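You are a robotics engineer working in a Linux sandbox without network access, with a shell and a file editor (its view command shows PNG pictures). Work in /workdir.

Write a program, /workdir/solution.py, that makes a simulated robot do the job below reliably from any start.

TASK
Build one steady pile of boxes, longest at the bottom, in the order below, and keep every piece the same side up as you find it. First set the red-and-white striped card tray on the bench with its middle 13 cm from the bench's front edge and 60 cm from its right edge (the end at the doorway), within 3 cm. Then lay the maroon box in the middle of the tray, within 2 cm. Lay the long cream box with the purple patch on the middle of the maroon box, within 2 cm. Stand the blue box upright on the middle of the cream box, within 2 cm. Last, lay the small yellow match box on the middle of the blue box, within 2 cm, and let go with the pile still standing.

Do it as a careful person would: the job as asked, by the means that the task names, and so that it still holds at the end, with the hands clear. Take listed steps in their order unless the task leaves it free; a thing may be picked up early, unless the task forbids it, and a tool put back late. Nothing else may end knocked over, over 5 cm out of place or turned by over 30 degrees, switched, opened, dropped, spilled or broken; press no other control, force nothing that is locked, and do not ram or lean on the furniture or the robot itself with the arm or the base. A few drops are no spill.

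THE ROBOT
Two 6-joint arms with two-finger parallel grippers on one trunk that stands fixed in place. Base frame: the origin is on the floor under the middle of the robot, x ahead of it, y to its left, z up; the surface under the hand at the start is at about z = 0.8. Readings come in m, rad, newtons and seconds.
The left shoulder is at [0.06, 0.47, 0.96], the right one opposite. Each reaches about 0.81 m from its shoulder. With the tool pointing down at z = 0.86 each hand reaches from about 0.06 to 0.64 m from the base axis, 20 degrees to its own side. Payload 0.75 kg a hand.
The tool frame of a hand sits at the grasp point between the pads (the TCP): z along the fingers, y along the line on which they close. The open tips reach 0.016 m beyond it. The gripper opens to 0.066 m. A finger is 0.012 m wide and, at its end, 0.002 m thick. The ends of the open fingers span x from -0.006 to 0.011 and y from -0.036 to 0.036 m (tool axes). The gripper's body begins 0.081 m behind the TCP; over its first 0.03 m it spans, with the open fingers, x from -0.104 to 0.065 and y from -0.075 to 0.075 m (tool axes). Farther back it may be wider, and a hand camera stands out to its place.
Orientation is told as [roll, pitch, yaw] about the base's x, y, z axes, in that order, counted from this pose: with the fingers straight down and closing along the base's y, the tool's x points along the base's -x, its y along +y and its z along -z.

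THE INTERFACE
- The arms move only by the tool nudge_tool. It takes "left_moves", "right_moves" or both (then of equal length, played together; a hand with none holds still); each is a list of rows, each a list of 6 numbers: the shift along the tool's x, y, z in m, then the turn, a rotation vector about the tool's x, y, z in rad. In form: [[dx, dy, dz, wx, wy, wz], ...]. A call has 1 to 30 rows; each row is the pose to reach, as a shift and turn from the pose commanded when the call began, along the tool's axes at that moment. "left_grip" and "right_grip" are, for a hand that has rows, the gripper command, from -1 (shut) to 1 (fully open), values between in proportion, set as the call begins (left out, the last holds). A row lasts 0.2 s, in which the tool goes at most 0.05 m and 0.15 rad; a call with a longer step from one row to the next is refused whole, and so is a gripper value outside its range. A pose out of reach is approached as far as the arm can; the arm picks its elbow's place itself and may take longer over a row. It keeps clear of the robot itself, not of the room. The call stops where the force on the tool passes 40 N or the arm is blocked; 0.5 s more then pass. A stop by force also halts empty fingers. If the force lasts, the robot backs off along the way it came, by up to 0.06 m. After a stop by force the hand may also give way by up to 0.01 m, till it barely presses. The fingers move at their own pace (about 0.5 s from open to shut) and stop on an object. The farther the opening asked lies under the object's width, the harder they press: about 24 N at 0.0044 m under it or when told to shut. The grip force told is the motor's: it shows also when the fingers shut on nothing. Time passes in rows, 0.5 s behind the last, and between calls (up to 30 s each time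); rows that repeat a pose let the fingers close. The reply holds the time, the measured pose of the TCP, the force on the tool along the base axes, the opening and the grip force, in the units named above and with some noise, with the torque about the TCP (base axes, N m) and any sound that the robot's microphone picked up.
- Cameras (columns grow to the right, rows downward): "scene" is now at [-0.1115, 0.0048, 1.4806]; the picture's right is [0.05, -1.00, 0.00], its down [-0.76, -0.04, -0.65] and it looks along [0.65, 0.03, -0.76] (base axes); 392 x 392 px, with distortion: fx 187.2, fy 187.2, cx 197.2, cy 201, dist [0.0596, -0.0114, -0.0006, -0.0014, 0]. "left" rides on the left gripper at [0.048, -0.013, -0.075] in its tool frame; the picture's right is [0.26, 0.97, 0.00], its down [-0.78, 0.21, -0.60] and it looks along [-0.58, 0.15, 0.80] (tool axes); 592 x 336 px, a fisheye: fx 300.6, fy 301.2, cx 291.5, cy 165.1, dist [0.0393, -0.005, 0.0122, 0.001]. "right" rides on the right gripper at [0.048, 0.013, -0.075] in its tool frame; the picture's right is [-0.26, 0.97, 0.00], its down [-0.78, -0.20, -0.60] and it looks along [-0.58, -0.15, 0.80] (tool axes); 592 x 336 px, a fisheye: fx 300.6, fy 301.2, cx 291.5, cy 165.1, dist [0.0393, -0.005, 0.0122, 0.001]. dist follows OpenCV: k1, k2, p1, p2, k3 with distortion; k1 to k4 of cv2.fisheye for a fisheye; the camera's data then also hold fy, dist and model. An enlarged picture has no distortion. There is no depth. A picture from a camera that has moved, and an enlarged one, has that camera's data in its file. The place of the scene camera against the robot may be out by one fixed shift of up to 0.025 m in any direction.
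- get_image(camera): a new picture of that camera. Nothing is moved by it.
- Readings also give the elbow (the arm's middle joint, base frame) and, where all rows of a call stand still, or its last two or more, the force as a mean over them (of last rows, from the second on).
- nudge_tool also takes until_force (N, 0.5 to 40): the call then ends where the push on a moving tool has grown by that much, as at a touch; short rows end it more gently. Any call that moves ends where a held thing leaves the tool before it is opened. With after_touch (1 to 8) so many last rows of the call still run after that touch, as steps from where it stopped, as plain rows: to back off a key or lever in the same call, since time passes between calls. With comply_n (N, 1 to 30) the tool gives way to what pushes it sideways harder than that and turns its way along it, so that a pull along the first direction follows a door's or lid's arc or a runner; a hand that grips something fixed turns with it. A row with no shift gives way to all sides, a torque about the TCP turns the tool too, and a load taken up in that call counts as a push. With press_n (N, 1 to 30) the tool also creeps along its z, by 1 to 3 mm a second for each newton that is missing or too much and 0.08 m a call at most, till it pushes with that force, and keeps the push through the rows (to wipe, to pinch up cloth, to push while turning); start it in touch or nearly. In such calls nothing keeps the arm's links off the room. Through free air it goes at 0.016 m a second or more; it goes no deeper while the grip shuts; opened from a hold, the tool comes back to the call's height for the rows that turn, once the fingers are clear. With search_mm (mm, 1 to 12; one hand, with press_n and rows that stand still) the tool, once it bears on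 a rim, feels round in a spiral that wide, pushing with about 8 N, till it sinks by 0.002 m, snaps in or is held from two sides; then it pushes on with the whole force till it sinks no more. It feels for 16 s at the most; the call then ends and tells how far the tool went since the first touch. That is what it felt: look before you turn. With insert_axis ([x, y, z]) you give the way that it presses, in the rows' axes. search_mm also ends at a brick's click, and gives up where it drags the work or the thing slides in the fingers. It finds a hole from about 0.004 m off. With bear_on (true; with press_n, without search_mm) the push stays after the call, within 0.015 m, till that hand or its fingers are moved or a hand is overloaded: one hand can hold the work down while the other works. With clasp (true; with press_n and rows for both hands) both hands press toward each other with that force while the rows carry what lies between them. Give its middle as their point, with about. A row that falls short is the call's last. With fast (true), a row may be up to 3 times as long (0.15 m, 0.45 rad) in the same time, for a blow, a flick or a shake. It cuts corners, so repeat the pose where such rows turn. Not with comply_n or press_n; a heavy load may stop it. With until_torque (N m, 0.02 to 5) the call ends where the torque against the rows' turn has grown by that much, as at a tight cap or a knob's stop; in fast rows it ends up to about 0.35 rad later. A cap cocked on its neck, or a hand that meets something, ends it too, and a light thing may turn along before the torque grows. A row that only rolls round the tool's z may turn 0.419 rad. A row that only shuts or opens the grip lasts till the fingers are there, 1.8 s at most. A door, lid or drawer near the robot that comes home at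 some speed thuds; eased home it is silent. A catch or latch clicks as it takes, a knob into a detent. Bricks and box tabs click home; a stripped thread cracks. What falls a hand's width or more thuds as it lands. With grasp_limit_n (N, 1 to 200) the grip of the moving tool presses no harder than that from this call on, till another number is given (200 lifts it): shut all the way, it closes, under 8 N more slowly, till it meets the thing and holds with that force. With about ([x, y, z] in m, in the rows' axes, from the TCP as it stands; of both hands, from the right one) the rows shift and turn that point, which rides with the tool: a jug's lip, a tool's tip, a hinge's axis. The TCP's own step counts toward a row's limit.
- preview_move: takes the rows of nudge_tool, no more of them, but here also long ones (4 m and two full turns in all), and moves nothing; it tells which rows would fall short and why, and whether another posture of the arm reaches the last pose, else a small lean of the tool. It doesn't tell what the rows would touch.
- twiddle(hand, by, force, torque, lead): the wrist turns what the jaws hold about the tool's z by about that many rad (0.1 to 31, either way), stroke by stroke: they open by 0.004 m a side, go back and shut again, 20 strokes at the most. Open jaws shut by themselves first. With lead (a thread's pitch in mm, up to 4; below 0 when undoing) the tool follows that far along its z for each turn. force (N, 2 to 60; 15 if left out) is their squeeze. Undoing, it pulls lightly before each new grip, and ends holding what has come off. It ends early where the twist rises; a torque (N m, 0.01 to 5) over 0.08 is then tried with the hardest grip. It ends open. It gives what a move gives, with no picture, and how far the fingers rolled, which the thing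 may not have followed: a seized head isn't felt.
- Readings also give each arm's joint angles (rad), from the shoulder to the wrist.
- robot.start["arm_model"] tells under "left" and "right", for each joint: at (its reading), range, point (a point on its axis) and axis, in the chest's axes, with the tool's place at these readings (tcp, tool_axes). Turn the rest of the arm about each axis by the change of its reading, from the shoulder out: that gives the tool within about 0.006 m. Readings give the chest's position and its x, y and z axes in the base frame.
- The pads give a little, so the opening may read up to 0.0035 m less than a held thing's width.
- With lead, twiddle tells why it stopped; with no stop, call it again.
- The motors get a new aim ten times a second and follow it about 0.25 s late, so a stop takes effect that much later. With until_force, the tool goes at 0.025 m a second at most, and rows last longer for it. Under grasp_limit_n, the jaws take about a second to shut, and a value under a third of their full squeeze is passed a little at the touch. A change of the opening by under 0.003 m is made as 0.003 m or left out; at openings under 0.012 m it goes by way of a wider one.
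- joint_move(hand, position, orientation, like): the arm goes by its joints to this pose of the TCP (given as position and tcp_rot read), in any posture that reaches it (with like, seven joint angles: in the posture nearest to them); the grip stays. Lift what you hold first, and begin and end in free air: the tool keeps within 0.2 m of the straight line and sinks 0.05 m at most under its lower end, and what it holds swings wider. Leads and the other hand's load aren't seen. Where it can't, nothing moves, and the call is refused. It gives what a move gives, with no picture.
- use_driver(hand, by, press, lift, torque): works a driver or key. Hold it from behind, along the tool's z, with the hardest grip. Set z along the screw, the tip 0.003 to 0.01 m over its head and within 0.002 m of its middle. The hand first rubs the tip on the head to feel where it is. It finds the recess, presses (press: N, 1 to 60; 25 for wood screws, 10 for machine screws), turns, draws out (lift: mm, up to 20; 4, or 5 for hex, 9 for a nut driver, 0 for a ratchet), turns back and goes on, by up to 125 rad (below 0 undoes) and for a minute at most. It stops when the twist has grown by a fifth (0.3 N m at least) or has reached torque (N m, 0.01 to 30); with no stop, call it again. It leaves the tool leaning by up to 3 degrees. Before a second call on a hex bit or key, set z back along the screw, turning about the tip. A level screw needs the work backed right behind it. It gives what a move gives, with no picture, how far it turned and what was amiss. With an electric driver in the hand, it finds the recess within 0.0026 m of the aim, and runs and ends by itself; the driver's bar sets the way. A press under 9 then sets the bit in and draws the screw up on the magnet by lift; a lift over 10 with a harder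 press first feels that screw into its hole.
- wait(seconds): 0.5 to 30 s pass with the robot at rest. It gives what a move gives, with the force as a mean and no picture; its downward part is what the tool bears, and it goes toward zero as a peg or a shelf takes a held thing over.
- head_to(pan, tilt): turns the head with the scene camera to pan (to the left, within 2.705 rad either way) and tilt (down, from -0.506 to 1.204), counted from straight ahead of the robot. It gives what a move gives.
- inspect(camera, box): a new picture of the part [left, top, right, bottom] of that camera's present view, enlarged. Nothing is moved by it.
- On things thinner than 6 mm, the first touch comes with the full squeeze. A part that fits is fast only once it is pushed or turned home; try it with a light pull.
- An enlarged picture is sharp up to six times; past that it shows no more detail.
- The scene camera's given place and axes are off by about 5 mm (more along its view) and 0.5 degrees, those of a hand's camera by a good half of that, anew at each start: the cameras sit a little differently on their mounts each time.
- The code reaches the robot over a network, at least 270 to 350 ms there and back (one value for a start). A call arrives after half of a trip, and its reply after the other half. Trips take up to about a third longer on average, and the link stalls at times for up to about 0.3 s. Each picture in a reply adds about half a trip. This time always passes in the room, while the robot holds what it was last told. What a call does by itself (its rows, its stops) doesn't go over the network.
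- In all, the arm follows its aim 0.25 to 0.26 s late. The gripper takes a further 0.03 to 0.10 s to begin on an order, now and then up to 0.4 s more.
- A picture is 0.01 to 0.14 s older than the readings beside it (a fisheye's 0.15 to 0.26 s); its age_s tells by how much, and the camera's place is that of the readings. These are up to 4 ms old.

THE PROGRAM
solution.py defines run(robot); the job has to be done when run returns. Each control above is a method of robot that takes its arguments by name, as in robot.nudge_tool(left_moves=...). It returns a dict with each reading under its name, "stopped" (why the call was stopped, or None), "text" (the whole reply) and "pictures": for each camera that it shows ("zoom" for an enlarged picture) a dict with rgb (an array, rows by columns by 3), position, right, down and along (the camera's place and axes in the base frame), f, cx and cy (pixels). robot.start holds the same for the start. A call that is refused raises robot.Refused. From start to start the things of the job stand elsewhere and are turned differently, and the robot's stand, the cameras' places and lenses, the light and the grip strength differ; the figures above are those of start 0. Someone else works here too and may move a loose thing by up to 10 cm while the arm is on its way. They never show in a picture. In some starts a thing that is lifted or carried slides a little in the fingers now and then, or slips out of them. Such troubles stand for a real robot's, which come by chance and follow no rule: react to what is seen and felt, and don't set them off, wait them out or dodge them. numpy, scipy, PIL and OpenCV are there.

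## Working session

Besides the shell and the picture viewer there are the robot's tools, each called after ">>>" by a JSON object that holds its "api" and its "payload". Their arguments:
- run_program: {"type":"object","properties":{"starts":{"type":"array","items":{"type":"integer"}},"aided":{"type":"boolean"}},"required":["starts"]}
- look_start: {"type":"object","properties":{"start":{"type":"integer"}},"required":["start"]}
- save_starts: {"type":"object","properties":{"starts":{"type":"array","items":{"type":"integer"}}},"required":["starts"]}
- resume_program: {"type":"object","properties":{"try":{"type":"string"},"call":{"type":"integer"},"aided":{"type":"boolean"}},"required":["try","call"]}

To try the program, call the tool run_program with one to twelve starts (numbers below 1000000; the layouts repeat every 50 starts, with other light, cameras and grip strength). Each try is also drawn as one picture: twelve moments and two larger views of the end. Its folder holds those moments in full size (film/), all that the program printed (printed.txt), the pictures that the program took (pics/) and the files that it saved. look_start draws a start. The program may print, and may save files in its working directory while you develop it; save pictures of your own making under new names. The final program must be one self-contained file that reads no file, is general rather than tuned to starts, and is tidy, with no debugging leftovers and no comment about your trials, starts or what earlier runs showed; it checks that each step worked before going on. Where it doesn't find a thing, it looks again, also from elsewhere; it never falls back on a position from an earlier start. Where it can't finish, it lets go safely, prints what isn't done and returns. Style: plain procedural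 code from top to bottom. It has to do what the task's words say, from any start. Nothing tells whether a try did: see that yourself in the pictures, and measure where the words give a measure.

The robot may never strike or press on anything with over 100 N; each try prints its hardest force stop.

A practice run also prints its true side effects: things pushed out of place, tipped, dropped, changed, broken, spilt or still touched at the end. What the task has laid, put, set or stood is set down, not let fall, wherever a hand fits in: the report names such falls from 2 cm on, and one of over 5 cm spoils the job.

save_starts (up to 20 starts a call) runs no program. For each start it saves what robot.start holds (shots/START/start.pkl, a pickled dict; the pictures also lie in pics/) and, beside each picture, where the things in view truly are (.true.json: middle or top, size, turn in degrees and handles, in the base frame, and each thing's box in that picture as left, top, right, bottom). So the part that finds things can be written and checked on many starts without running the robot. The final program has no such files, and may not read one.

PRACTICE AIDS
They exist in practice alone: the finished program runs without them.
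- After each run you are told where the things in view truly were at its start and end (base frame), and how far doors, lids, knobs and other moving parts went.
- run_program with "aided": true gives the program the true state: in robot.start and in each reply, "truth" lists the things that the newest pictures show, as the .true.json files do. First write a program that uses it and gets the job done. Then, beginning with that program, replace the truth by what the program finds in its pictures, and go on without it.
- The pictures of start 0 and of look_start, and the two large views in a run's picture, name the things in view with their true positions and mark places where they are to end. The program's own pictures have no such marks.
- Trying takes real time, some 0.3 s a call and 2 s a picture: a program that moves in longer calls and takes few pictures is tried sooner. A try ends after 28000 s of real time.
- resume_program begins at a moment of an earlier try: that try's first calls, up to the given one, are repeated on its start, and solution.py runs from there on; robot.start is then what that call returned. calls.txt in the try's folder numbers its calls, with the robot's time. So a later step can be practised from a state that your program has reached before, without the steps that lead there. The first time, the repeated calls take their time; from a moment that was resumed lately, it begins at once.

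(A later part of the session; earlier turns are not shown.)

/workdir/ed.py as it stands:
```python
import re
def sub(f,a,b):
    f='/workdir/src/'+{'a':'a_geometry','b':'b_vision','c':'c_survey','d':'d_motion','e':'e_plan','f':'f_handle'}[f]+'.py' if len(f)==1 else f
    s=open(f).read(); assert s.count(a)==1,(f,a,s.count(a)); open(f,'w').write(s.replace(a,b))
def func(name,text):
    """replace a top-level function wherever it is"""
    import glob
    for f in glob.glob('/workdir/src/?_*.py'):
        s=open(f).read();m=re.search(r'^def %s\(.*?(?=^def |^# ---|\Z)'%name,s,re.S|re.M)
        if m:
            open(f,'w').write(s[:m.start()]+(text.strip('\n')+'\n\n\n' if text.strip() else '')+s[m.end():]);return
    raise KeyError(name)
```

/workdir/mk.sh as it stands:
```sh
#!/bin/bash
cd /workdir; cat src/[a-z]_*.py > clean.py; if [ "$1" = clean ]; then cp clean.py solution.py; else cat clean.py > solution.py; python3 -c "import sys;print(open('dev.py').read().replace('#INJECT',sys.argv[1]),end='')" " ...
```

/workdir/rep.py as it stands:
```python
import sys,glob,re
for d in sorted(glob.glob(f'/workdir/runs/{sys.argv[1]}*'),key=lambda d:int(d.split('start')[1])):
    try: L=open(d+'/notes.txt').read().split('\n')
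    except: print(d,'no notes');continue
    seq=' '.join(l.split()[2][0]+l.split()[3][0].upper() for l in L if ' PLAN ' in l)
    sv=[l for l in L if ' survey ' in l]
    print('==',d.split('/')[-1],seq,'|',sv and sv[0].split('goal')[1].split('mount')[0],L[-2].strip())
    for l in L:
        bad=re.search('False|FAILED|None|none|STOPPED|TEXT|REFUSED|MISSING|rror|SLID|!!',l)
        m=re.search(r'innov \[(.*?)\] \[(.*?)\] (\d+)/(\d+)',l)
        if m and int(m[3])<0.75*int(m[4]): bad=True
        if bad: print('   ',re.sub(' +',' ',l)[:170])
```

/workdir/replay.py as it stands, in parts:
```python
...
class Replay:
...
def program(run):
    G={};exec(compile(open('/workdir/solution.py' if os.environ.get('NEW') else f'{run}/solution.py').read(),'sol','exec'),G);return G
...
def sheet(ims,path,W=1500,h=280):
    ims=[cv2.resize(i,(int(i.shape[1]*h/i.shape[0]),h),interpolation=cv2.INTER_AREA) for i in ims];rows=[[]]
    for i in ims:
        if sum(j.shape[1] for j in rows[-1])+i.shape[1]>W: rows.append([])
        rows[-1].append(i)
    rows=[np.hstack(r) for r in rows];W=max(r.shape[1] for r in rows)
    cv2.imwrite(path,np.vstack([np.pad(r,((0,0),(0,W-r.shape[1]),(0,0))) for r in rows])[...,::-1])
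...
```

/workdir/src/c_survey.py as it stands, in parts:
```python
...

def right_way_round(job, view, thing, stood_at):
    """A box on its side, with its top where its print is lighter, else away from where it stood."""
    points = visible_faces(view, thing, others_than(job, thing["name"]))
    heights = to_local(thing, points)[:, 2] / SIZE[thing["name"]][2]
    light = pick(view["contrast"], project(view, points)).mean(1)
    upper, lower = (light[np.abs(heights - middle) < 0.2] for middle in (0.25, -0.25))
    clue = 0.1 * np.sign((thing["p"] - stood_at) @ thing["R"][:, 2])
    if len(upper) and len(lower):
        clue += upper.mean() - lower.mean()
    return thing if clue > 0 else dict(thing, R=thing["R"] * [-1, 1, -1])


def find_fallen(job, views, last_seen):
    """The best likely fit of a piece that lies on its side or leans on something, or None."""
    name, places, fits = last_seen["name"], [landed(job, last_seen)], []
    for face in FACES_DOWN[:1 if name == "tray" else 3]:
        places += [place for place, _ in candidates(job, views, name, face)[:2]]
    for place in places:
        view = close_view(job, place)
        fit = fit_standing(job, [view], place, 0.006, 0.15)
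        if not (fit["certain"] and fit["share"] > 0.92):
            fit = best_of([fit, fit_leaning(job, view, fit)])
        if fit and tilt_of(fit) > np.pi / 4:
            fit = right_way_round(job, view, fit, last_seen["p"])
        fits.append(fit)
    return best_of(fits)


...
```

>>> {"api": "run_program", "payload": {"starts": [104,106,108,109,110,111,112,113,114,115], "aided": true}}

```text
start 104: the program ran to its end; ended at 869 s after 534 calls; force stops 0; side effects: none; picture: runs/019_start104/film.png
truly, at the start (base frame, m): striped card tray middle [0.441, 0.345, 0.81], turned 0.0 degrees; bench front strip top [0.46, 0.08, 0.8], turned -90.0 degrees; maroon fuse box middle [0.463, -0.173, 0.82], turned -90.0 degrees; striped card tray top [0.441, 0.345, 0.802], turned 0.0 degrees; gasket shellac box middle [0.402, -0.22, 0.818], turned -90.0 degrees; blue spark plug box middle [0.441, 0.198, 0.844], turned -21.0 degrees; yellow match box middle [0.409, 0.011, 0.807], turned -65.0 degrees; thread tape spool middle [0.645, -0.09, 0.813], turned -80.0 degrees; teal solenoid coil middle [0.645, -0.202, 0.825], turned -125.0 degrees; black knurled idle screw middle [0.707, -0.13, 0.912], turned 168.0 degrees; hex key middle [0.625, -0.331, 0.807], turned -88.0 degrees; knurled coil nut middle [0.705, -0.26, 0.811], turned -90.0 degrees; floral cloth middle [0.768, 0.228, 0.804], its own corners [[0.584, 0.434, 0.801], [0.599, 0.02, 0.801], [0.943, 0.02, 0.801], [0.927, 0.444, 0.801]], 84% lying open
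truly, at the end (base frame, m): striped card tray middle [0.457, 0.054, 0.81], turned -90.0 degrees; bench front strip top [0.46, 0.08, 0.8], turned -90.0 degrees; maroon fuse box middle [0.458, 0.052, 0.824], turned -89.0 degrees; striped card tray top [0.457, 0.054, 0.802], turned -90.0 degrees; gasket shellac box middle [0.459, 0.052, 0.862], turned -89.0 degrees; blue spark plug box middle [0.459, 0.051, 0.924], turned -89.0 degrees; yellow match box middle [0.46, 0.052, 0.975], turned -74.0 degrees; hex key middle [0.625, -0.331, 0.807], turned -88.0 degrees
truly, parts that move: probe rod slides from -85 (shut) to 0 (open) mm: -0 at the start, -0 to -0 on the way, -0 at the end; vice jaw slides from 0 (shut) to 80 (open) mm: 0 at the start, 0 to 0 on the way, 0 at the end; red test key slides from 0 (shut) to 4 (open) mm: -0 at the start, -0 to -0 on the way, -0 at the end; tester mains switch turns from -22 (shut) to 22 (open) degrees: -22 at the start, -22 to -22 on the way, -22 at the end
The pile is built and the hands are clear.

start 106: the program ran to its end; ended at 748 s after 485 calls; force stops 0; side effects: none; picture: runs/019_start106/film.png
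truly, at the start (base frame, m): striped card tray middle [0.384, 0.372, 0.81], turned 0.0 degrees; bench front strip top [0.41, 0.03, 0.8], turned -90.0 degrees; maroon fuse box middle [0.511, -0.191, 0.82], turned -90.0 degrees; striped card tray top [0.384, 0.372, 0.802], turned 0.0 degrees; gasket shellac box middle [0.353, -0.242, 0.818], turned -90.0 degrees; blue spark plug box middle [0.499, 0.085, 0.844], turned 135.0 degrees; yellow match box middle [0.307, 0.049, 0.807], turned -118.0 degrees; thread tape spool middle [0.595, -0.14, 0.813], turned -80.0 degrees; black knurled idle screw middle [0.657, -0.181, 0.912], turned 168.0 degrees; teal solenoid coil middle [0.595, -0.252, 0.825], turned -125.0 degrees
truly, at the end (base frame, m): striped card tray middle [0.41, -0.002, 0.81], turned -90.0 degrees; bench front strip top [0.41, 0.03, 0.8], turned -90.0 degrees; maroon fuse box middle [0.412, 0.0, 0.824], turned -91.0 degrees; striped card tray top [0.41, -0.003, 0.802], turned -90.0 degrees; gasket shellac box middle [0.412, 0.002, 0.862], turned -89.0 degrees; blue spark plug box middle [0.414, 0.003, 0.924], turned 91.0 degrees; yellow match box middle [0.414, 0.004, 0.975], turned 166.0 degrees; hex key middle [0.575, -0.381, 0.807], turned -88.0 degrees; green screwdriver middle [0.612, -0.466, 0.817], turned -107.0 degrees; cotton waste wad middle [0.622, 0.508, 0.82]; teal solenoid coil middle [0.595, -0.252, 0.825], turned -125.0 degrees
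truly, parts that move: probe rod slides from -85 (shut) to 0 (open) mm: -0 at the start, -0 to -0 on the way, -0 at the end; vice jaw slides from 0 (shut) to 80 (open) mm: 0 at the start, 0 to 0 on the way, 0 at the end
The pile is built and the hands are clear.

start 108: the program ran to its end; ended at 888 s after 545 calls; force stops 0; side effects: plug box tipped; picture: runs/019_start108/film.png
truly, at the start (base frame, m): striped card tray middle [0.38, 0.286, 0.81], turned 0.0 degrees; bench front strip top [0.41, 0.03, 0.8], turned -90.0 degrees; maroon fuse box middle [0.426, -0.193, 0.82], turned -90.0 degrees; striped card tray top [0.38, 0.286, 0.802], turned 0.0 degrees; gasket shellac box middle [0.339, -0.205, 0.818], turned -90.0 degrees; blue spark plug box middle [0.412, 0.024, 0.844], turned 42.0 degrees; yellow match box middle [0.318, 0.18, 0.807], turned -10.0 degrees; thread tape spool middle [0.595, -0.14, 0.813], turned -80.0 degrees; black knurled idle screw middle [0.657, -0.181, 0.912], turned 168.0 degrees; teal solenoid coil middle [0.595, -0.252, 0.825], turned -125.0 degrees; hex key middle [0.575, -0.381, 0.807], turned -88.0 degrees
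truly, at the end (base frame, m): striped card tray middle [0.411, -0.002, 0.81], turned -90.0 degrees; bench front strip top [0.41, 0.03, 0.8], turned -90.0 degrees; maroon fuse box middle [0.412, -0.003, 0.824], turned -89.0 degrees; striped card tray top [0.411, -0.002, 0.802], turned -90.0 degrees; gasket shellac box middle [0.411, -0.003, 0.862], turned -89.0 degrees; blue spark plug box middle [0.411, -0.004, 0.924], turned -28.0 degrees; yellow match box middle [0.41, -0.005, 0.975], turned -73.0 degrees; hex key middle [0.575, -0.381, 0.807], turned -88.0 degrees; green screwdriver middle [0.612, -0.466, 0.817], turned -107.0 degrees; cotton waste wad middle [0.622, 0.508, 0.82]; teal solenoid coil middle [0.595, -0.252, 0.825], turned -125.0 degrees
truly, parts that move: probe rod slides from -85 (shut) to 0 (open) mm: -0 at the start, -0 to -0 on the way, -0 at the end
The pile is built and the hands are clear.

start 109: the program ran to its end; ended at 506 s after 384 calls; force stops 0; side effects: maroon fuse box was let fall 4 cm into its place; picture: runs/019_start109/film.png
truly, at the start (base frame, m): striped card tray middle [0.326, 0.317, 0.81], turned 0.0 degrees; bench front strip top [0.36, 0.03, 0.8], turned -90.0 degrees; maroon fuse box middle [0.464, -0.196, 0.82], turned -90.0 degrees; striped card tray top [0.326, 0.317, 0.802], turned 0.0 degrees; gasket shellac box middle [0.407, -0.193, 0.818], turned -90.0 degrees; blue spark plug box middle [0.429, 0.07, 0.844], turned -56.0 degrees; yellow match box middle [0.329, 0.01, 0.807], turned -168.0 degrees; black knurled idle screw middle [0.607, -0.181, 0.912], turned 168.0 degrees; thread tape spool middle [0.545, -0.14, 0.813], turned -80.0 degrees; teal solenoid coil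 middle [0.545, -0.252, 0.825], turned -125.0 degrees; floral cloth middle [0.668, 0.178, 0.804], its own corners [[0.484, 0.384, 0.801], [0.499, -0.03, 0.801], [0.843, -0.03, 0.801], [0.827, 0.394, 0.801]], 84% lying open; hex key middle [0.525, -0.381, 0.807], turned -88.0 degrees; knurled coil nut middle [0.605, -0.31, 0.811], turned -90.0 degrees; black-lidded gas reducer middle [0.683, -0.168, 0.857], turned 168.0 degrees
truly, at the end (base frame, m): striped card tray middle [0.359, 0.001, 0.81], turned -90.0 degrees; bench front strip top [0.36, 0.03, 0.8], turned -90.0 degrees; maroon fuse box middle [0.464, -0.089, 0.83], turned -84.0 degrees; striped card tray top [0.359, 0.001, 0.802], turned -90.0 degrees; gasket shellac box middle [0.406, -0.193, 0.818], turned -91.0 degrees; blue spark plug box middle [0.4, 0.499, 0.844], turned 0.0 degrees; yellow match box middle [0.295, -0.238, 0.807], turned -91.0 degrees; hex key middle [0.525, -0.381, 0.807], turned -88.0 degrees; green screwdriver middle [0.562, -0.466, 0.817], turned -107.0 degrees; teal solenoid coil middle [0.545, -0.252, 0.825], turned -125.0 degrees; cotton waste wad middle [0.572, 0.508, 0.82]; black knurled idle screw middle [0.607, -0.181, 0.912], turned 168.0 degrees; knurled coil nut middle [0.605, -0.31, 0.811], turned -90.0 degrees
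truly, parts that move: probe rod slides from -85 (shut) to 0 (open) mm: -0 at the start, -0 to -0 on the way, -0 at the end
Stopped because there is no way to move the maroon piece. Not in the pile: maroon, cream, blue, yellow.

start 110: the program ran to its end; ended at 599 s after 374 calls; force stops 0; side effects: none; picture: runs/019_start110/film.png
truly, at the start (base frame, m): striped card tray middle [0.369, 0.201, 0.81], turned 0.0 degrees; bench front strip top [0.41, -0.02, 0.8], turned -90.0 degrees; maroon fuse box middle [0.395, -0.287, 0.82], turned -90.0 degrees; striped card tray top [0.369, 0.201, 0.802], turned 0.0 degrees; gasket shellac box middle [0.322, -0.269, 0.818], turned -90.0 degrees; blue spark plug box middle [0.399, 0.069, 0.844], turned 75.0 degrees; yellow match box middle [0.379, -0.055, 0.807], turned 88.0 degrees; thread tape spool middle [0.595, -0.19, 0.813], turned -80.0 degrees; black knurled idle screw middle [0.657, -0.231, 0.912], turned 168.0 degrees; floral cloth middle [0.718, 0.128, 0.804], its own corners [[0.534, 0.334, 0.801], [0.549, -0.08, 0.801], [0.893, -0.08, 0.801], [0.877, 0.344, 0.801]], 84% lying open; teal solenoid coil middle [0.595, -0.302, 0.825], turned -125.0 degrees
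truly, at the end (base frame, m): striped card tray middle [0.413, -0.047, 0.81], turned -90.0 degrees; bench front strip top [0.41, -0.02, 0.8], turned -90.0 degrees; maroon fuse box middle [0.414, -0.045, 0.824], turned -90.0 degrees; striped card tray top [0.413, -0.047, 0.802], turned -90.0 degrees; gasket shellac box middle [0.415, -0.047, 0.862], turned -90.0 degrees; blue spark plug box middle [0.416, -0.048, 0.924], turned -75.0 degrees; yellow match box middle [0.415, -0.047, 0.975], turned 76.0 degrees; hex key middle [0.575, -0.431, 0.807], turned -88.0 degrees; teal solenoid coil middle [0.595, -0.302, 0.825], turned -125.0 degrees; green screwdriver middle [0.612, -0.516, 0.817], turned -107.0 degrees; cotton waste wad middle [0.622, 0.458, 0.82]; black knurled idle screw middle [0.657, -0.231, 0.912], turned 168.0 degrees
truly, parts that move: probe rod slides from -85 (shut) to 0 (open) mm: -0 at the start, -0 to -0 on the way, -0 at the end
The pile is built and the hands are clear.

start 111: the program ran to its end; ended at 515 s after 344 calls; force stops 0; side effects: none; picture: runs/019_start111/film.png
truly, at the start (base frame, m): striped card tray middle [0.414, 0.259, 0.81], turned 0.0 degrees; bench front strip top [0.41, -0.02, 0.8], turned -90.0 degrees; maroon fuse box middle [0.425, -0.247, 0.82], turned -90.0 degrees; striped card tray top [0.414, 0.259, 0.802], turned 0.0 degrees; gasket shellac box middle [0.349, -0.326, 0.818], turned -90.0 degrees; blue spark plug box middle [0.474, -0.045, 0.844], turned -123.0 degrees; yellow match box middle [0.357, -0.003, 0.807], turned 149.0 degrees; hex key middle [0.575, -0.431, 0.807], turned -88.0 degrees; teal solenoid coil middle [0.595, -0.302, 0.825], turned -125.0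 degrees; green screwdriver middle [0.612, -0.516, 0.817], turned -107.0 degrees; knurled coil nut middle [0.655, -0.36, 0.811], turned -90.0 degrees; thread tape spool middle [0.595, -0.19, 0.813], turned -80.0 degrees; 19 mm spanner middle [0.705, -0.488, 0.809], turned -87.0 degrees; black-lidded gas reducer middle [0.733, -0.218, 0.857], turned 168.0 degrees; floral cloth middle [0.718, 0.128, 0.804], its own corners [[0.534, 0.334, 0.801], [0.549, -0.08, 0.801], [0.893, -0.08, 0.801], [0.877, 0.344, 0.801]], 84% lying open
truly, at the end (base frame, m): striped card tray middle [0.413, -0.049, 0.81], turned -90.0 degrees; bench front strip top [0.41, -0.02, 0.8], turned -90.0 degrees; maroon fuse box middle [0.416, -0.045, 0.824], turned -90.0 degrees; striped card tray top [0.413, -0.049, 0.802], turned -90.0 degrees; gasket shellac box middle [0.418, -0.045, 0.862], turned -90.0 degrees; blue spark plug box middle [0.418, -0.045, 0.924], turned -90.0 degrees; yellow match box middle [0.418, -0.045, 0.975], turned 164.0 degrees; hex key middle [0.575, -0.431, 0.807], turned -88.0 degrees; teal solenoid coil middle [0.595, -0.302, 0.825], turned -125.0 degrees; green screwdriver middle [0.612, -0.516, 0.817], turned -107.0 degrees; cotton waste wad middle [0.622, 0.458, 0.82]; black knurled idle screw middle [0.657, -0.231, 0.912], turned 168.0 degrees
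The pile is built and the hands are clear.

start 112: the program ran to its end; ended at 635 s after 403 calls; force stops 0; side effects: none; picture: runs/019_start112/film.png
truly, at the start (base frame, m): striped card tray middle [0.419, 0.245, 0.81], turned 0.0 degrees; bench front strip top [0.41, -0.02, 0.8], turned -90.0 degrees; maroon fuse box middle [0.482, -0.295, 0.82], turned -90.0 degrees; striped card tray top [0.419, 0.245, 0.802], turned 0.0 degrees; gasket shellac box middle [0.412, -0.317, 0.818], turned -90.0 degrees; blue spark plug box middle [0.499, 0.07, 0.844], turned -129.0 degrees; yellow match box middle [0.338, -0.085, 0.807], turned -160.0 degrees; black knurled idle screw middle [0.657, -0.231, 0.912], turned 168.0 degrees; teal solenoid coil middle [0.595, -0.302, 0.825], turned -125.0 degrees; thread tape spool middle [0.595, -0.19, 0.813], turned -80.0 degrees; hex key middle [0.575, -0.431, 0.807], turned -88.0 degrees; floral cloth middle [0.718, 0.128, 0.804], its own corners [[0.534, 0.334, 0.801], [0.549, -0.08, 0.801], [0.893, -0.08, 0.801], [0.877, 0.344, 0.801]], 84% lying open; knurled coil nut middle [0.655, -0.36, 0.811], turned -90.0 degrees
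truly, at the end (base frame, m): striped card tray middle [0.405, -0.044, 0.81], turned -90.0 degrees; bench front strip top [0.41, -0.02, 0.8], turned -90.0 degrees; maroon fuse box middle [0.407, -0.041, 0.824], turned -90.0 degrees; striped card tray top [0.405, -0.044, 0.802], turned -90.0 degrees; gasket shellac box middle [0.408, -0.041, 0.862], turned -89.0 degrees; blue spark plug box middle [0.409, -0.039, 0.924], turned -164.0 degrees; yellow match box middle [0.41, -0.036, 0.975], turned -103.0 degrees; hex key middle [0.575, -0.431, 0.807], turned -88.0 degrees; teal solenoid coil middle [0.595, -0.302, 0.825], turned -125.0 degrees; cotton waste wad middle [0.622, 0.458, 0.82]; green screwdriver middle [0.612, -0.516, 0.817], turned -107.0 degrees; black knurled idle screw middle [0.657, -0.231, 0.912], turned 168.0 degrees
truly, parts that move: probe rod slides from -85 (shut) to 0 (open) mm: -0 at the start, -0 to -0 on the way, -0 at the end; vice jaw slides from 0 (shut) to 80 (open) mm: 0 at the start, 0 to 0 on the way, 0 at the end
The pile is built and the hands are clear.

start 113: the program ran to its end; ended at 639 s after 401 calls; force stops 0; side effects: none; picture: runs/019_start113/film.png
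truly, at the start (base frame, m): striped card tray middle [0.296, 0.142, 0.81], turned 0.0 degrees; bench front strip top [0.36, -0.02, 0.8], turned -90.0 degrees; maroon fuse box middle [0.419, -0.316, 0.82], turned -90.0 degrees; striped card tray top [0.296, 0.142, 0.802], turned 0.0 degrees; gasket shellac box middle [0.355, -0.306, 0.818], turned -90.0 degrees; blue spark plug box middle [0.447, 0.058, 0.844], turned -149.0 degrees; yellow match box middle [0.366, -0.034, 0.807], turned -41.0 degrees; hex key middle [0.525, -0.431, 0.807], turned -88.0 degrees; teal solenoid coil middle [0.545, -0.302, 0.825], turned -125.0 degrees; black knurled idle screw middle [0.607, -0.23, 0.912], turned 168.0 degrees; green screwdriver middle [0.562, -0.516, 0.817], turned -107.0 degrees; knurled coil nut middle [0.605, -0.36, 0.811], turned -90.0 degrees; thread tape spool middle [0.545, -0.19, 0.813], turned -80.0 degrees; 19 mm spanner middle [0.655, -0.487, 0.809], turned -87.0 degrees; black-lidded gas reducer middle [0.683, -0.217, 0.857], turned 168.0 degrees
truly, at the end (base frame, m): striped card tray middle [0.362, -0.052, 0.81], turned -90.0 degrees; bench front strip top [0.36, -0.02, 0.8], turned -90.0 degrees; maroon fuse box middle [0.362, -0.052, 0.824], turned -90.0 degrees; striped card tray top [0.362, -0.052, 0.802], turned -90.0 degrees; gasket shellac box middle [0.361, -0.051, 0.862], turned -90.0 degrees; blue spark plug box middle [0.361, -0.051, 0.924], turned -180.0 degrees; yellow match box middle [0.359, -0.052, 0.975], turned 0.0 degrees; hex key middle [0.525, -0.431, 0.807], turned -88.0 degrees; teal solenoid coil middle [0.545, -0.302, 0.825], turned -125.0 degrees; cotton waste wad middle [0.572, 0.458, 0.82]; green screwdriver middle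 [0.562, -0.516, 0.817], turned -107.0 degrees; black knurled idle screw middle [0.607, -0.23, 0.912], turned 168.0 degrees; knurled coil nut middle [0.605, -0.36, 0.811], turned -90.0 degrees
truly, parts that move: probe rod slides from -85 (shut) to 0 (open) mm: -0 at the start, -0 to -0 on the way, -0 at the end
The pile is built and the hands are clear.

start 114: the program ran to its end; ended at 664 s after 419 calls; force stops 0; side effects: none; picture: runs/019_start114/film.png
truly, at the start (base frame, m): striped card tray middle [0.487, 0.309, 0.81], turned 0.0 degrees; bench front strip top [0.46, 0.03, 0.8], turned -90.0 degrees; maroon fuse box middle [0.457, -0.237, 0.82], turned -90.0 degrees; striped card tray top [0.487, 0.309, 0.802], turned 0.0 degrees; gasket shellac box middle [0.353, -0.244, 0.818], turned -90.0 degrees; blue spark plug box middle [0.485, 0.04, 0.844], turned 12.0 degrees; yellow match box middle [0.434, 0.13, 0.807], turned 126.0 degrees; thread tape spool middle [0.645, -0.14, 0.813], turned -80.0 degrees; teal solenoid coil middle [0.645, -0.252, 0.825], turned -125.0 degrees; black knurled idle screw middle [0.707, -0.18, 0.912], turned 168.0 degrees; hex key middle [0.625, -0.381, 0.807], turned -88.0 degrees
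truly, at the end (base frame, m): striped card tray middle [0.456, 0.001, 0.81], turned -90.0 degrees; bench front strip top [0.46, 0.03, 0.8], turned -90.0 degrees; maroon fuse box middle [0.457, 0.0, 0.824], turned -90.0 degrees; striped card tray top [0.456, 0.001, 0.802], turned -90.0 degrees; gasket shellac box middle [0.456, 0.001, 0.862], turned -89.0 degrees; blue spark plug box middle [0.456, 0.002, 0.924], turned 167.0 degrees; yellow match box middle [0.455, 0.001, 0.975], turned -74.0 degrees; hex key middle [0.625, -0.381, 0.807], turned -88.0 degrees
truly, parts that move: probe rod slides from -85 (shut) to 0 (open) mm: -0 at the start, -0 to -0 on the way, -0 at the end; vice jaw slides from 0 (shut) to 80 (open) mm: 0 at the start, 0 to 0 on the way, 0 at the end; red test key slides from 0 (shut) to 4 (open) mm: -0 at the start, -0 to -0 on the way, -0 at the end
The pile is built and the hands are clear.

start 115: the program ran to its end; ended at 632 s after 393 calls; force stops 0; side effects: none; picture: runs/019_start115/film.png
truly, at the start (base frame, m): striped card tray middle [0.381, 0.331, 0.81], turned 0.0 degrees; bench front strip top [0.41, 0.03, 0.8], turned -90.0 degrees; maroon fuse box middle [0.462, -0.251, 0.82], turned -90.0 degrees; striped card tray top [0.381, 0.331, 0.802], turned 0.0 degrees; gasket shellac box middle [0.403, -0.2, 0.818], turned -90.0 degrees; blue spark plug box middle [0.487, 0.047, 0.844], turned -72.0 degrees; yellow match box middle [0.303, 0.085, 0.807], turned -23.0 degrees; black knurled idle screw middle [0.657, -0.18, 0.912], turned 168.0 degrees; thread tape spool middle [0.595, -0.14, 0.813], turned -80.0 degrees; teal solenoid coil middle [0.595, -0.252, 0.825], turned -125.0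 degrees; floral cloth middle [0.718, 0.178, 0.804], its own corners [[0.534, 0.384, 0.801], [0.549, -0.03, 0.801], [0.893, -0.03, 0.801], [0.877, 0.394, 0.801]], 84% lying open
truly, at the end (base frame, m): striped card tray middle [0.406, 0.0, 0.81], turned -90.0 degrees; bench front strip top [0.41, 0.03, 0.8], turned -90.0 degrees; maroon fuse box middle [0.408, 0.0, 0.824], turned -89.0 degrees; striped card tray top [0.406, 0.0, 0.802], turned -90.0 degrees; gasket shellac box middle [0.409, 0.0, 0.862], turned -89.0 degrees; blue spark plug box middle [0.407, 0.001, 0.924], turned -90.0 degrees; yellow match box middle [0.405, 0.002, 0.975], turned -75.0 degrees; hex key middle [0.575, -0.381, 0.807], turned -88.0 degrees; green screwdriver middle [0.612, -0.466, 0.817], turned -107.0 degrees; cotton waste wad middle [0.622, 0.508, 0.82]
truly, parts that move: probe rod slides from -85 (shut) to 0 (open) mm: -0 at the start, -0 to -0 on the way, -0 at the end; vice jaw slides from 0 (shut) to 80 (open) mm: 0 at the start, 0 to 0 on the way, 0 at the end; vice screw bar turns from 0 (shut) to 200 (open) degrees: 0 at the start, 0 to 0 on the way, 0 at the end; red test key slides from 0 (shut) to 4 (open) mm: -0 at the start, -0 to -0 on the way, -0 at the end; tester mains switch turns from -22 (shut) to 22 (open) degrees: -22 at the start, -22 to -22 on the way, -22 at the end
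The pile is built and the hands are clear.
```

```bash
cd /workdir && python3 rep.py 019_start108 | grep -v '!! seat' | cut -c1-170; python3 rep.py 019_start109 | grep -v '!! seat'| cut -c1-170; awk '$1>=165' runs/019_start109/notes.txt | grep -v "settle\|seen \(blue\|yellow\)" | cut -c1-175 | head -70
```

```text
== 019_start108 bL tL tL mR cR bL nB bL nB bL nB bL bL yL yL yL yL |  [405.2   2.  800. ] yaw 0.0  545 cpu 77 clock 884.1
     83 !! INJECT slide tray [383.4 283. 829.1]
     85 set_down False
     85 set_down False
    236 !! INJECT drop blue [412.8 61.6 957.7]
    238 set_down False
    238 set_down False
    260 !! fallen blue [412.1 126.1 837.5] yaw -177.8 tilt 108.6 | err [-2.9 3.1 -0.5] yaw 0.2 truetilt 108 67/68 c0.98 [-0.03 0.95 -0.32]
    260 PLAN none blue
    280 lift False
    304 !! fallen blue [413.6 127.1 837.3] yaw 2.0 tilt 71.9 | err [-3.4 3.1 0.3] yaw 0.0 truetilt 108 67/68 c0.99 [ 0.03 -0.95 0.31]
    304 PLAN none blue
    321 lift False
    345 !! fallen blue [416.8 128.1 836. ] yaw 2.4 tilt 72.5 | err [-2.2 3.1 -1. ] yaw 0.4 truetilt 107 67/68 c0.98 [ 0.03 -0.95 0.3 ]
    345 PLAN none blue
    446 !! INJECT drop yellow [361.6 91.4 940.9]
    447 TEXT ['heard: thud']
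    448 set_down False
    448 set_down False
    462 sight FAILED left innov [ 0.1 -0.3 0.6] [0.2 0.4 0. ] 19/39 c0.24
    462 pick_up False width 0.066
    481 !! fallen yellow [363.6 91.1 827. ] yaw 146.5 tilt 1.3 | err [-2.4 3.1 -1. ] yaw -0.5 truetilt 0 41/42 c0.87 [-0.02 0.01 1. ]
    485 sight FAILED left innov [-0.3 -0.7 0.6] [0.2 0.4 0. ] 18/38 c0.23
    485 pick_up False width 0.066
    504 !! fallen yellow [363.7 91.1 826.9] yaw 146.4 tilt 1.5 | err [-2.3 3.1 -1.1] yaw -0.6 truetilt 0 41/42 c0.88 [-0.02 0.01 1. ]
== 019_start109 bL yR tL mR mR nM mR nM mR mR mR mR mR mR mR nM mR nM mR |  [370.2   7.9 800. ] yaw -0.2  384 cpu 76 clock 502.8
    160 STOPPED stopped in row 8 (right hand): the held thing left the tool; the commanded pose is now the measured one
    160 TEXT ['stopped in row 8 (right hand): the held thing left the tool; the commanded pose is now the measured one']
    160 lift False
    183 !! fallen maroon [ 476.6 -190. 822.8] yaw 89.3 tilt 6.0 | err [10.6 6. -0.2] yaw 0.3 truetilt 5 70/71 c1.00 [-0.1 -0. 0.99]
    201 !! INJECT drop maroon [423.9 -89.7 883.7]
    203 set_down False
    203 set_down False
    226 !! fallen maroon [476.4 -83.2 829.3] yaw -83.2 tilt 96.2 | err [12.4 5.8 -0.7] yaw 0.8 truetilt 83 86/88 c1.00 [-0.99 -0.12 -0.11]
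    227 PLAN none maroon
    248 !! fallen maroon [481.5 -83.2 824. ] yaw 95.7 tilt 11.3 | err [17.5 5.8 -6. ] yaw -0.3 truetilt 83 79/87 c1.00 [0.19 0.03 0.98]
    249 PLAN none maroon
    270 !! fallen maroon [480.6 -83.2 824.9] yaw 95.8 tilt 11.3 | err [16.6 5.8 -5.1] yaw -0.2 truetilt 83 79/87 c1.00 [0.19 0.02 0.98]
    279 sight FAILED right innov [-1.1 0.9 1.3] [ 0.5 0.4 -0.2] 18/63 c0.68
    279 pick_up False width 0.0639
    299 !! fallen maroon [480.8 -83.2 824.7] yaw 95.7 tilt 11.3 | err [16.8 5.8 -5.3] yaw -0.3 truetilt 83 80/87 c1.00 [0.19 0.02 0.98]
    308 sight FAILED right innov [-1.3 1. 1.5] [ 0.5 0.3 -0.2] 19/63 c0.69
    308 pick_up False width 0.0639
    328 !! fallen maroon [476.9 -83.1 828.8] yaw -83.2 tilt 96.2 | err [12.9 5.9 -1.2] yaw 0.8 truetilt 83 86/88 c1.00 [-0.99 -0.12 -0.11]
    337 sight FAILED right innov [-1.7 1.2 1.3] [ 0.6 0.2 -0.3] 19/62 c0.65
    337 pick_up False width 0.0639
    357 !! fallen maroon [476.8 -83.1 828.9] yaw -83.2 tilt 96.2 | err [12.8 5.9 -1.1] yaw 0.8 truetilt 83 86/88 c1.00 [-0.99 -0.12 -0.11]
    358 PLAN none maroon
    379 !! fallen maroon [476.3 -83.1 829.5] yaw -83.2 tilt 96.2 | err [12.3 5.9 -0.5] yaw 0.8 truetilt 83 86/88 c1.00 [-0.99 -0.12 -0.11]
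    380 PLAN none maroon
183 !! fallen maroon [ 476.6 -190.   822.8] yaw 89.3 tilt 6.0 | err [10.6  6.  -0.2] yaw 0.3 truetilt 5 70/71 c1.00 [-0.1  -0.    0.99]
183    seen tray [370.5   7.3 810.2] yaw -90.6 tilt 0.0 | err [11.5  6.3  0.2] yaw -0.6 truetilt 0 88/90 c1.00
183    seen cream [ 418.  -186.8  818. ] yaw 89.8 tilt 0.0 | err [11.   6.2  0. ] yaw -0.2 truetilt 0 82/83 c1.00
183    seen maroon [ 476.6 -190.   822.8] yaw 89.3 tilt 6.0 | err [10.6  6.  -0.2] yaw 0.3 truetilt 5 70/71 c1.00
184 PLAN maroon right cost 6.9 lean 16 head 89>89 reach 0.471>0.548 bend 0.73>0.87 open 0.064 to [370.5   7.3 823.5] 
187   still_there maroon True
188   sight  right innov [-0.1  0.1  0.1] [-0.1  0.1  0.1] 57/57 c1.00
193   sight  right innov [0.  0.1 0.6] [-0.1 -0.2  0. ] 41/41 c1.00
197   seat ('[-2.5 -1.9  1.2]', array([ 0. , -0. ,  0.7]), '34/34 c1.00')
197  pick_up True width 0.0543
200   load maroon [ 478.4 -187.7  890.6] yaw 88.9 tilt 6.5 | err [10.4  6.3  0.6] yaw 0.9 truetilt 6 57/58 c1.00 w 0.0543
201 !! INJECT drop maroon [423.9 -89.7 883.7]
203  set_down False
203  set_down False
226 !! fallen maroon [476.4 -83.2 829.3] yaw -83.2 tilt 96.2 | err [12.4  5.8 -0.7] yaw 0.8 truetilt 83 86/88 c1.00 [-0.99 -0.12 -0.11]
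226    seen tray [370.6   7.2 810.2] yaw -90.5 tilt 0.0 | err [11.6  6.2  0.2] yaw -0.5 truetilt 0 77/79 c1.00
226    seen cream [ 417.2 -186.8  818. ] yaw 89.1 tilt 0.0 | err [11.2  6.2  0. ] yaw 0.1 truetilt 0 55/55 c0.99
226    seen maroon [476.4 -83.2 829.3] yaw -83.2 tilt 96.2 | err [12.4  5.8 -0.7] yaw 0.8 truetilt 83 86/88 c1.00
227 PLAN none maroon
231 PLAN maroon right cost 42.9 lean 8 head 97>-0 reach 0.546>0.310 bend 0.91>0.67 open 0.062 to [ 368.5 -412.1  827.2] 
248 !! fallen maroon [481.5 -83.2 824. ] yaw 95.7 tilt 11.3 | err [17.5  5.8 -6. ] yaw -0.3 truetilt 83 79/87 c1.00 [0.19 0.03 0.98]
248    seen tray [370.6   7.3 810.2] yaw -90.5 tilt 0.0 | err [11.6  6.3  0.2] yaw -0.5 truetilt 0 88/90 c1.00
248    seen cream [ 417.1 -186.8  818. ] yaw 89.2 tilt 0.0 | err [11.1  6.2  0. ] yaw 0.2 truetilt 0 82/83 c0.99
248    seen maroon [476.5 -83.2 829.3] yaw -83.2 tilt 96.2 | err [12.5  5.8 -0.7] yaw 0.8 truetilt 83 86/88 c1.00
249 PLAN none maroon
253 PLAN maroon right cost 42.9 lean 8 head 97>-0 reach 0.546>0.310 bend 0.91>0.67 open 0.062 to [ 368.5 -412.1  827.2] 
270 !! fallen maroon [480.6 -83.2 824.9] yaw 95.8 tilt 11.3 | err [16.6  5.8 -5.1] yaw -0.2 truetilt 83 79/87 c1.00 [0.19 0.02 0.98]
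270    seen tray [370.6   7.3 810.2] yaw -90.5 tilt 0.0 | err [11.6  6.3  0.2] yaw -0.5 truetilt 0 88/90 c1.00
270    seen cream [ 417.1 -186.8  818. ] yaw 89.2 tilt 0.0 | err [11.1  6.2  0. ] yaw 0.2 truetilt 0 82/83 c0.99
270    seen maroon [480.6 -83.2 824.9] yaw 95.8 tilt 11.3 | err [16.6  5.8 -5.1] yaw -0.2 truetilt 83 79/87 c1.00
271 PLAN maroon right cost 48.0 lean 18 head 96>89 reach 0.584>0.532 bend 0.95>0.85 open 0.064 to [370.6   7.3 823.4] 
275 PLAN maroon right cost 51.3 lean 18 head 96>-0 reach 0.584>0.274 bend 0.95>0.49 open 0.064 to [ 368.5 -412.1  820. ] 
278   still_there maroon True
279   sight FAILED right innov [-1.1  0.9  1.3] [ 0.5  0.4 -0.2] 18/63 c0.68
279  pick_up False width 0.0639
299 !! fallen maroon [480.8 -83.2 824.7] yaw 95.7 tilt 11.3 | err [16.8  5.8 -5.3] yaw -0.3 truetilt 83 80/87 c1.00 [0.19 0.02 0.98]
299    seen tray [370.6   7.3 810.2] yaw -90.5 tilt 0.0 | err [11.6  6.3  0.2] yaw -0.5 truetilt 0 88/90 c1.00
299    seen cream [ 417.1 -186.8  818. ] yaw 89.2 tilt 0.0 | err [11.1  6.2  0. ] yaw 0.2 truetilt 0 82/83 c0.99
299    seen maroon [480.6 -83.2 824.9] yaw 95.8 tilt 11.3 | err [16.6  5.8 -5.1] yaw -0.2 truetilt 83 79/87 c1.00
300 PLAN maroon right cost 49.9 lean 18 head 96>89 reach 0.584>0.532 bend 0.95>0.85 open 0.064 to [370.6   7.3 823.4] 
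304 PLAN maroon right cost 53.2 lean 18 head 96>-0 reach 0.584>0.274 bend 0.95>0.49 open 0.064 to [ 368.5 -412.1  820. ] 
307   still_there maroon True
308   sight FAILED right innov [-1.3  1.   1.5] [ 0.5  0.3 -0.2] 19/63 c0.69
308  pick_up False width 0.0639
328 !! fallen maroon [476.9 -83.1 828.8] yaw -83.2 tilt 96.2 | err [12.9  5.9 -1.2] yaw 0.8 truetilt 83 86/88 c1.00 [-0.99 -0.12 -0.11]
328    seen tray [370.6   7.3 810.2] yaw -90.5 tilt 0.0 | err [11.6  6.3  0.2] yaw -0.5 truetilt 0 88/90 c1.00
328    seen cream [ 417.1 -186.8  818. ] yaw 89.1 tilt 0.0 | err [11.1  6.2  0. ] yaw 0.1 truetilt 0 81/83 c0.99
328    seen maroon [480.6 -83.  824.9] yaw 95.8 tilt 11.3 | err [16.6  6.  -5.1] yaw -0.2 truetilt 83 79/87 c1.00
329 PLAN maroon right cost 52.0 lean 18 head 96>89 reach 0.584>0.532 bend 0.95>0.85 open 0.064 to [370.6   7.3 823.4] 
333 PLAN maroon right cost 55.3 lean 18 head 96>-0 reach 0.584>0.274 bend 0.95>0.49 open 0.064 to [ 368.5 -412.1  820. ] 
336   still_there maroon True
337   sight FAILED right innov [-1.7  1.2  1.3] [ 0.6  0.2 -0.3] 19/62 c0.65
337  pick_up False width 0.0639
357 !! fallen maroon [476.8 -83.1 828.9] yaw -83.2 tilt 96.2 | err [12.8  5.9 -1.1] yaw 0.8 truetilt 83 86/88 c1.00 [-0.99 -0.12 -0.11]
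357    seen tray [370.6   7.3 810.1] yaw -90.5 tilt 0.0 | err [11.6  6.3  0.1] yaw -0.5 truetilt 0 88/90 c1.00
357    seen cream [ 417.1 -186.8  818. ] yaw 89.2 tilt 0.0 | err [11.1  6.2  0. ] yaw 0.2 truetilt 0 82/83 c0.99
357    seen maroon [476.8 -83.1 828.9] yaw -83.2 tilt 96.2 | err [12.8  5.9 -1.1] yaw 0.8 truetilt 83 86/88 c1.00
358 PLAN none maroon
362 PLAN maroon right cost 42.9 lean 8 head 97>-0 reach 0.546>0.310 bend 0.91>0.67 open 0.062 to [ 368.5 -412.1  827.2] 
379 !! fallen maroon [476.3 -83.1 829.5] yaw -83.2 tilt 96.2 | err [12.3  5.9 -0.5] yaw 0.8 truetilt 83 86/88 c1.00 [-0.99 -0.12 -0.11]
379    seen tray [370.6   7.3 810.1] yaw -90.5 tilt 0.1 | err [11.6  6.3  0.1] yaw -0.5 truetilt 0 88/90 c1.00
379    seen cream [ 417.1 -186.8  818. ] yaw 89.2 tilt 0.0 | err [11.1  6.2  0. ] yaw 0.2 truetilt 0 82/83 c0.99
379    seen maroon [476.7 -83.2 828.9] yaw -83.2 tilt 96.2 | err [12.7  5.8 -1.1] yaw 0.8 truetilt 83 85/88 c1.00
380 PLAN none maroon
384 PLAN maroon right cost 42.9 lean 8 head 97>-0 reach 0.546>0.310 bend 0.91>0.67 open 0.062 to [ 368.5 -412.1  827.2] 
384 cpu 76 clock 502.8
```

```bash
cd /workdir && ls runs | wc -l; python3 - <<'E'
import glob,re
n=0
for f in sorted(glob.glob('runs/*/notes.txt')):
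    L=open(f).read().split('\n');n+=1;plan=None;inj=-99
    for i,l in enumerate(L):
        if ' PLAN ' in l and 'none' not in l: plan=l
        if 'INJECT' in l: inj=int(l.split()[0])
        if 'STOPPED' in l and 'left the tool' in l:
            k=int(l.split()[0]);name=plan.split()[2]
            nxt=[x for x in L[i:] if 'seen '+name in x][:1];prev=[x for x in L[:i] if 'load '+name in x or 'pick_up' in x][-1:]
            print(f[5:-10],k,name,'INJ' if k-inj<6 else '',l.split('STOPPED')[1][:20],'|',re.sub(' +',' ',prev[0])[:50],'|',nxt and re.sub(' +',' ',nxt[0]).split('yaw')[0]+nxt[0].split('truetilt')[-1])
print(n)
E
```

```text
96
013_start16 218 cream   stopped in row 6 (r | 217 load cream [ 426.3 -217.9 828.8] yaw 89.8 tilt | 234 seen cream [ 434.7 -196.9 818. ]  0 61/63 c0.96
014_start27 126 maroon INJ  stopped in row 3 (r | 122 load maroon [ 436.8 -251.4 861.1] yaw 90.5 til | 147 seen maroon [447.9 -70.3 834.6]  12 81/82 c0.95
017_start74 189 maroon   stopped in row 9 (r | 188 load maroon [ 419.8 -237.9 845.2] yaw 90.1 til | 212 seen maroon [ 422.2 -171.8 835.4]  14 93/94 c1.00
017_start74 312 blue   stopped in row 9 (r | 311 load blue [ 439.4 -555.6 859.8] yaw 120.1 tilt | 328 seen blue [ 435.8 -500. 843.6]  0 80/81 c0.99
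017_start78 165 maroon INJ  stopped in row 7 (r | 161 load maroon [ 433.9 -238.4 835.3] yaw 89.4 til | 175 seen maroon [ 428.2 -168.1 820. ]  0 61/72 c0.75
018_start105 334 blue   stopped in row 15 ( | 333 load blue [ 460.1 -559.6 861.1] yaw -0.6 tilt  | 355 seen blue [ 491.4 -361.3 822.8]  90 60/60 c1.00
018_start106 51 blue   stopped in row 14 ( |  50 load blue [493. 91.4 854.8] yaw 135.3 tilt 0.9 |  65 seen blue [477.5 255. 843.7]  0 62/64 c0.96
018_start107 161 maroon INJ  stopped in row 10 ( | 157 load maroon [ 541. -226.3 837.6] yaw 89.8 tilt | 176 seen maroon [ 516.7 -139.3 820. ]  13 51/59 c1.00
018_start78 253 cream INJ  stopped in row 8 (r | 249 load cream [ 291.9 -249.5 834.1] yaw 90.1 tilt | 269 seen cream [ 323.7 -195.3 818. ]  0 75/75 c0.99
019_start106 152 tray INJ  stopped in row 3 (l | 148 load tray [378.6 377. 829.7] yaw -0.2 tilt 1.0 | 162 seen tray [425.4 100.8 810.2]  0 63/73 c0.99
019_start106 428 yellow INJ  stopped in row 3 (r | 424 load yellow [ 443.1 -376.7 827.7] yaw -29.6 ti | 443 seen yellow [ 436. -277.2 807.5]  0 39/39 c0.92
019_start109 160 maroon   stopped in row 8 (r | 159 pick_up True width 0.0541 | 183 seen maroon [ 476.6 -190. 822.8]  5 70/71 c1.00
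019_start113 253 cream INJ  stopped in row 8 (r | 249 load cream [ 370.5 -308.2 837.5] yaw 89.7 tilt | 269 seen cream [ 366.4 -248.6 818. ]  0 79/80 c0.77
84
```

```bash
cd /workdir && python3 - <<'E'
from ed import *
sub('c','''def right_way_round(job, view, thing, stood_at):
    """A box on its side, with its top where its print is lighter, else away from where it stood."""
''','''def right_way_round(job, view, thing, last_seen):
    """A box on its side, with its top where its print is lighter, else the way that it fell."""
''')
sub('c','''    clue = 0.1 * np.sign((thing["p"] - stood_at) @ thing["R"][:, 2])
''','''    toward_top = thing["p"] - last_seen["p"] + 0.1 * last_seen["R"][:, 2]
    clue = 0.1 * np.sign(toward_top @ thing["R"][:, 2])
''')
sub('c','fit = right_way_round(job, view, fit, last_seen["p"])','fit = right_way_round(job, view, fit, last_seen)')
E
./mk.sh; awk 'length>100' src/*.py
cat > t28.py <<'E'
import sys,glob,numpy as np
from replay import *
run=glob.glob(f'/workdir/runs/{sys.argv[1]}*')[0];a,b=map(int,sys.argv[2].split('-'))
G=program(run);r=Replay(run,b);ims=[]
rw=G['right_way_round']
def f(job,view,t,s):
    res=rw(job,view,t,s)
    if a<=r.k<=b and t['share']>.8:
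        p=G['visible_faces'](view,res,G['others_than'](job,t['name']));h=G['to_local'](res,p)[:,2]/G['SIZE'][t['name']][2]
        l=G['pick'](view['contrast'],G['project'](view,p)).mean(1)
        print(r.k,G['show'](res),G['fitstr'](res),'light',l[abs(h-.25)<.2].mean()-l[abs(h+.25)<.2].mean())
        ims.append(view['rgb'])
    return res
G['right_way_round']=f
try: G['run'](r)
except Done: pass
sheet(ims[:1]+ims[-1:],'/workdir/v/%s.png'%sys.argv[3],h=330)
E
python3 t28.py 019_start108 240-350 a; python3 t28.py 018_start105 335-356 b; python3 -c "
import cv2,numpy as np
cv2.imwrite('v/a.png',np.hstack([cv2.imread('v/a.png'),cv2.imread('v/b.png')]))"
```

```text
1739 clean.py
257 blue [412.2 126.2 837.4] yaw -177.8 tilt 108.6 | err [-2.8  3.2 -0.6] yaw 0.2 truetilt 108 67/68 c0.98 light 0.078297615
258 blue [412.1 126.1 837.5] yaw -177.8 tilt 108.6 | err [-2.9  3.1 -0.5] yaw 0.2 truetilt 108 67/68 c0.98 light 0.07657719
260 blue [414.7 126.4 835. ] yaw 93.9 tilt 106.6 | err [-0.3  3.4 -3. ] yaw -88.1 truetilt 108 60/69 c0.98 light 0.048255444
298 blue [413.6 127.1 837.3] yaw 2.0 tilt 71.9 | err [-3.4  3.1  0.3] yaw 0.0 truetilt 108 67/68 c0.99 light -0.061899185
301 blue [413.6 127.2 837.2] yaw 2.0 tilt 71.9 | err [-3.4  3.2  0.2] yaw -0.0 truetilt 108 67/68 c0.98 light -0.059235096
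302 blue [413.5 127.2 837.3] yaw 2.0 tilt 71.9 | err [-3.5  3.2  0.3] yaw -0.0 truetilt 108 67/68 c0.98 light -0.045130253
303 blue [416.2 127.4 834.7] yaw 93.7 tilt 74.0 | err [-0.8  3.4 -2.3] yaw -88.3 truetilt 108 61/69 c0.98 light -0.07126665
304 blue [416.3 127.4 834.5] yaw 93.8 tilt 74.1 | err [-0.7  3.4 -2.5] yaw -88.2 truetilt 108 62/69 c0.98 light -0.07491112
339 blue [416.8 128.1 836. ] yaw 2.4 tilt 72.5 | err [-2.2  3.1 -1. ] yaw 0.4 truetilt 107 67/68 c0.98 light -0.081092834
342 blue [415.8 128.  837. ] yaw 2.1 tilt 72.3 | err [-3.2  3.   0. ] yaw 0.1 truetilt 107 67/68 c0.98 light -0.07902193
343 blue [415.8 128.  837. ] yaw 2.1 tilt 72.4 | err [-3.2  3.  -0. ] yaw 0.1 truetilt 107 67/68 c0.98 light -0.081077576
345 blue [417.3 127.9 835.7] yaw 95.3 tilt 76.1 | err [-1.7  2.9 -1.3] yaw -86.7 truetilt 107 62/69 c0.98 light -0.081027985
350 blue [ 489.5 -360.1  824.8] yaw 151.2 tilt 90.0 | err [10.5 12.9  1.8] yaw 88.2 truetilt 90 55/59 c1.00 light -0.046175957
351 blue [ 489.5 -360.1  824.8] yaw 151.2 tilt 90.0 | err [10.5 12.9  1.8] yaw 88.2 truetilt 90 55/59 c1.00 light -0.04527378
352 blue [ 491.4 -361.3  822.8] yaw 61.1 tilt 90.0 | err [12.4 11.7 -0.2] yaw -1.9 truetilt 90 60/60 c1.00 light -0.04583788
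353 blue [ 491.4 -361.3  822.8] yaw 61.2 tilt 90.0 | err [12.4 11.7 -0.2] yaw -1.8 truetilt 90 60/60 c1.00 light -0.04987049
```

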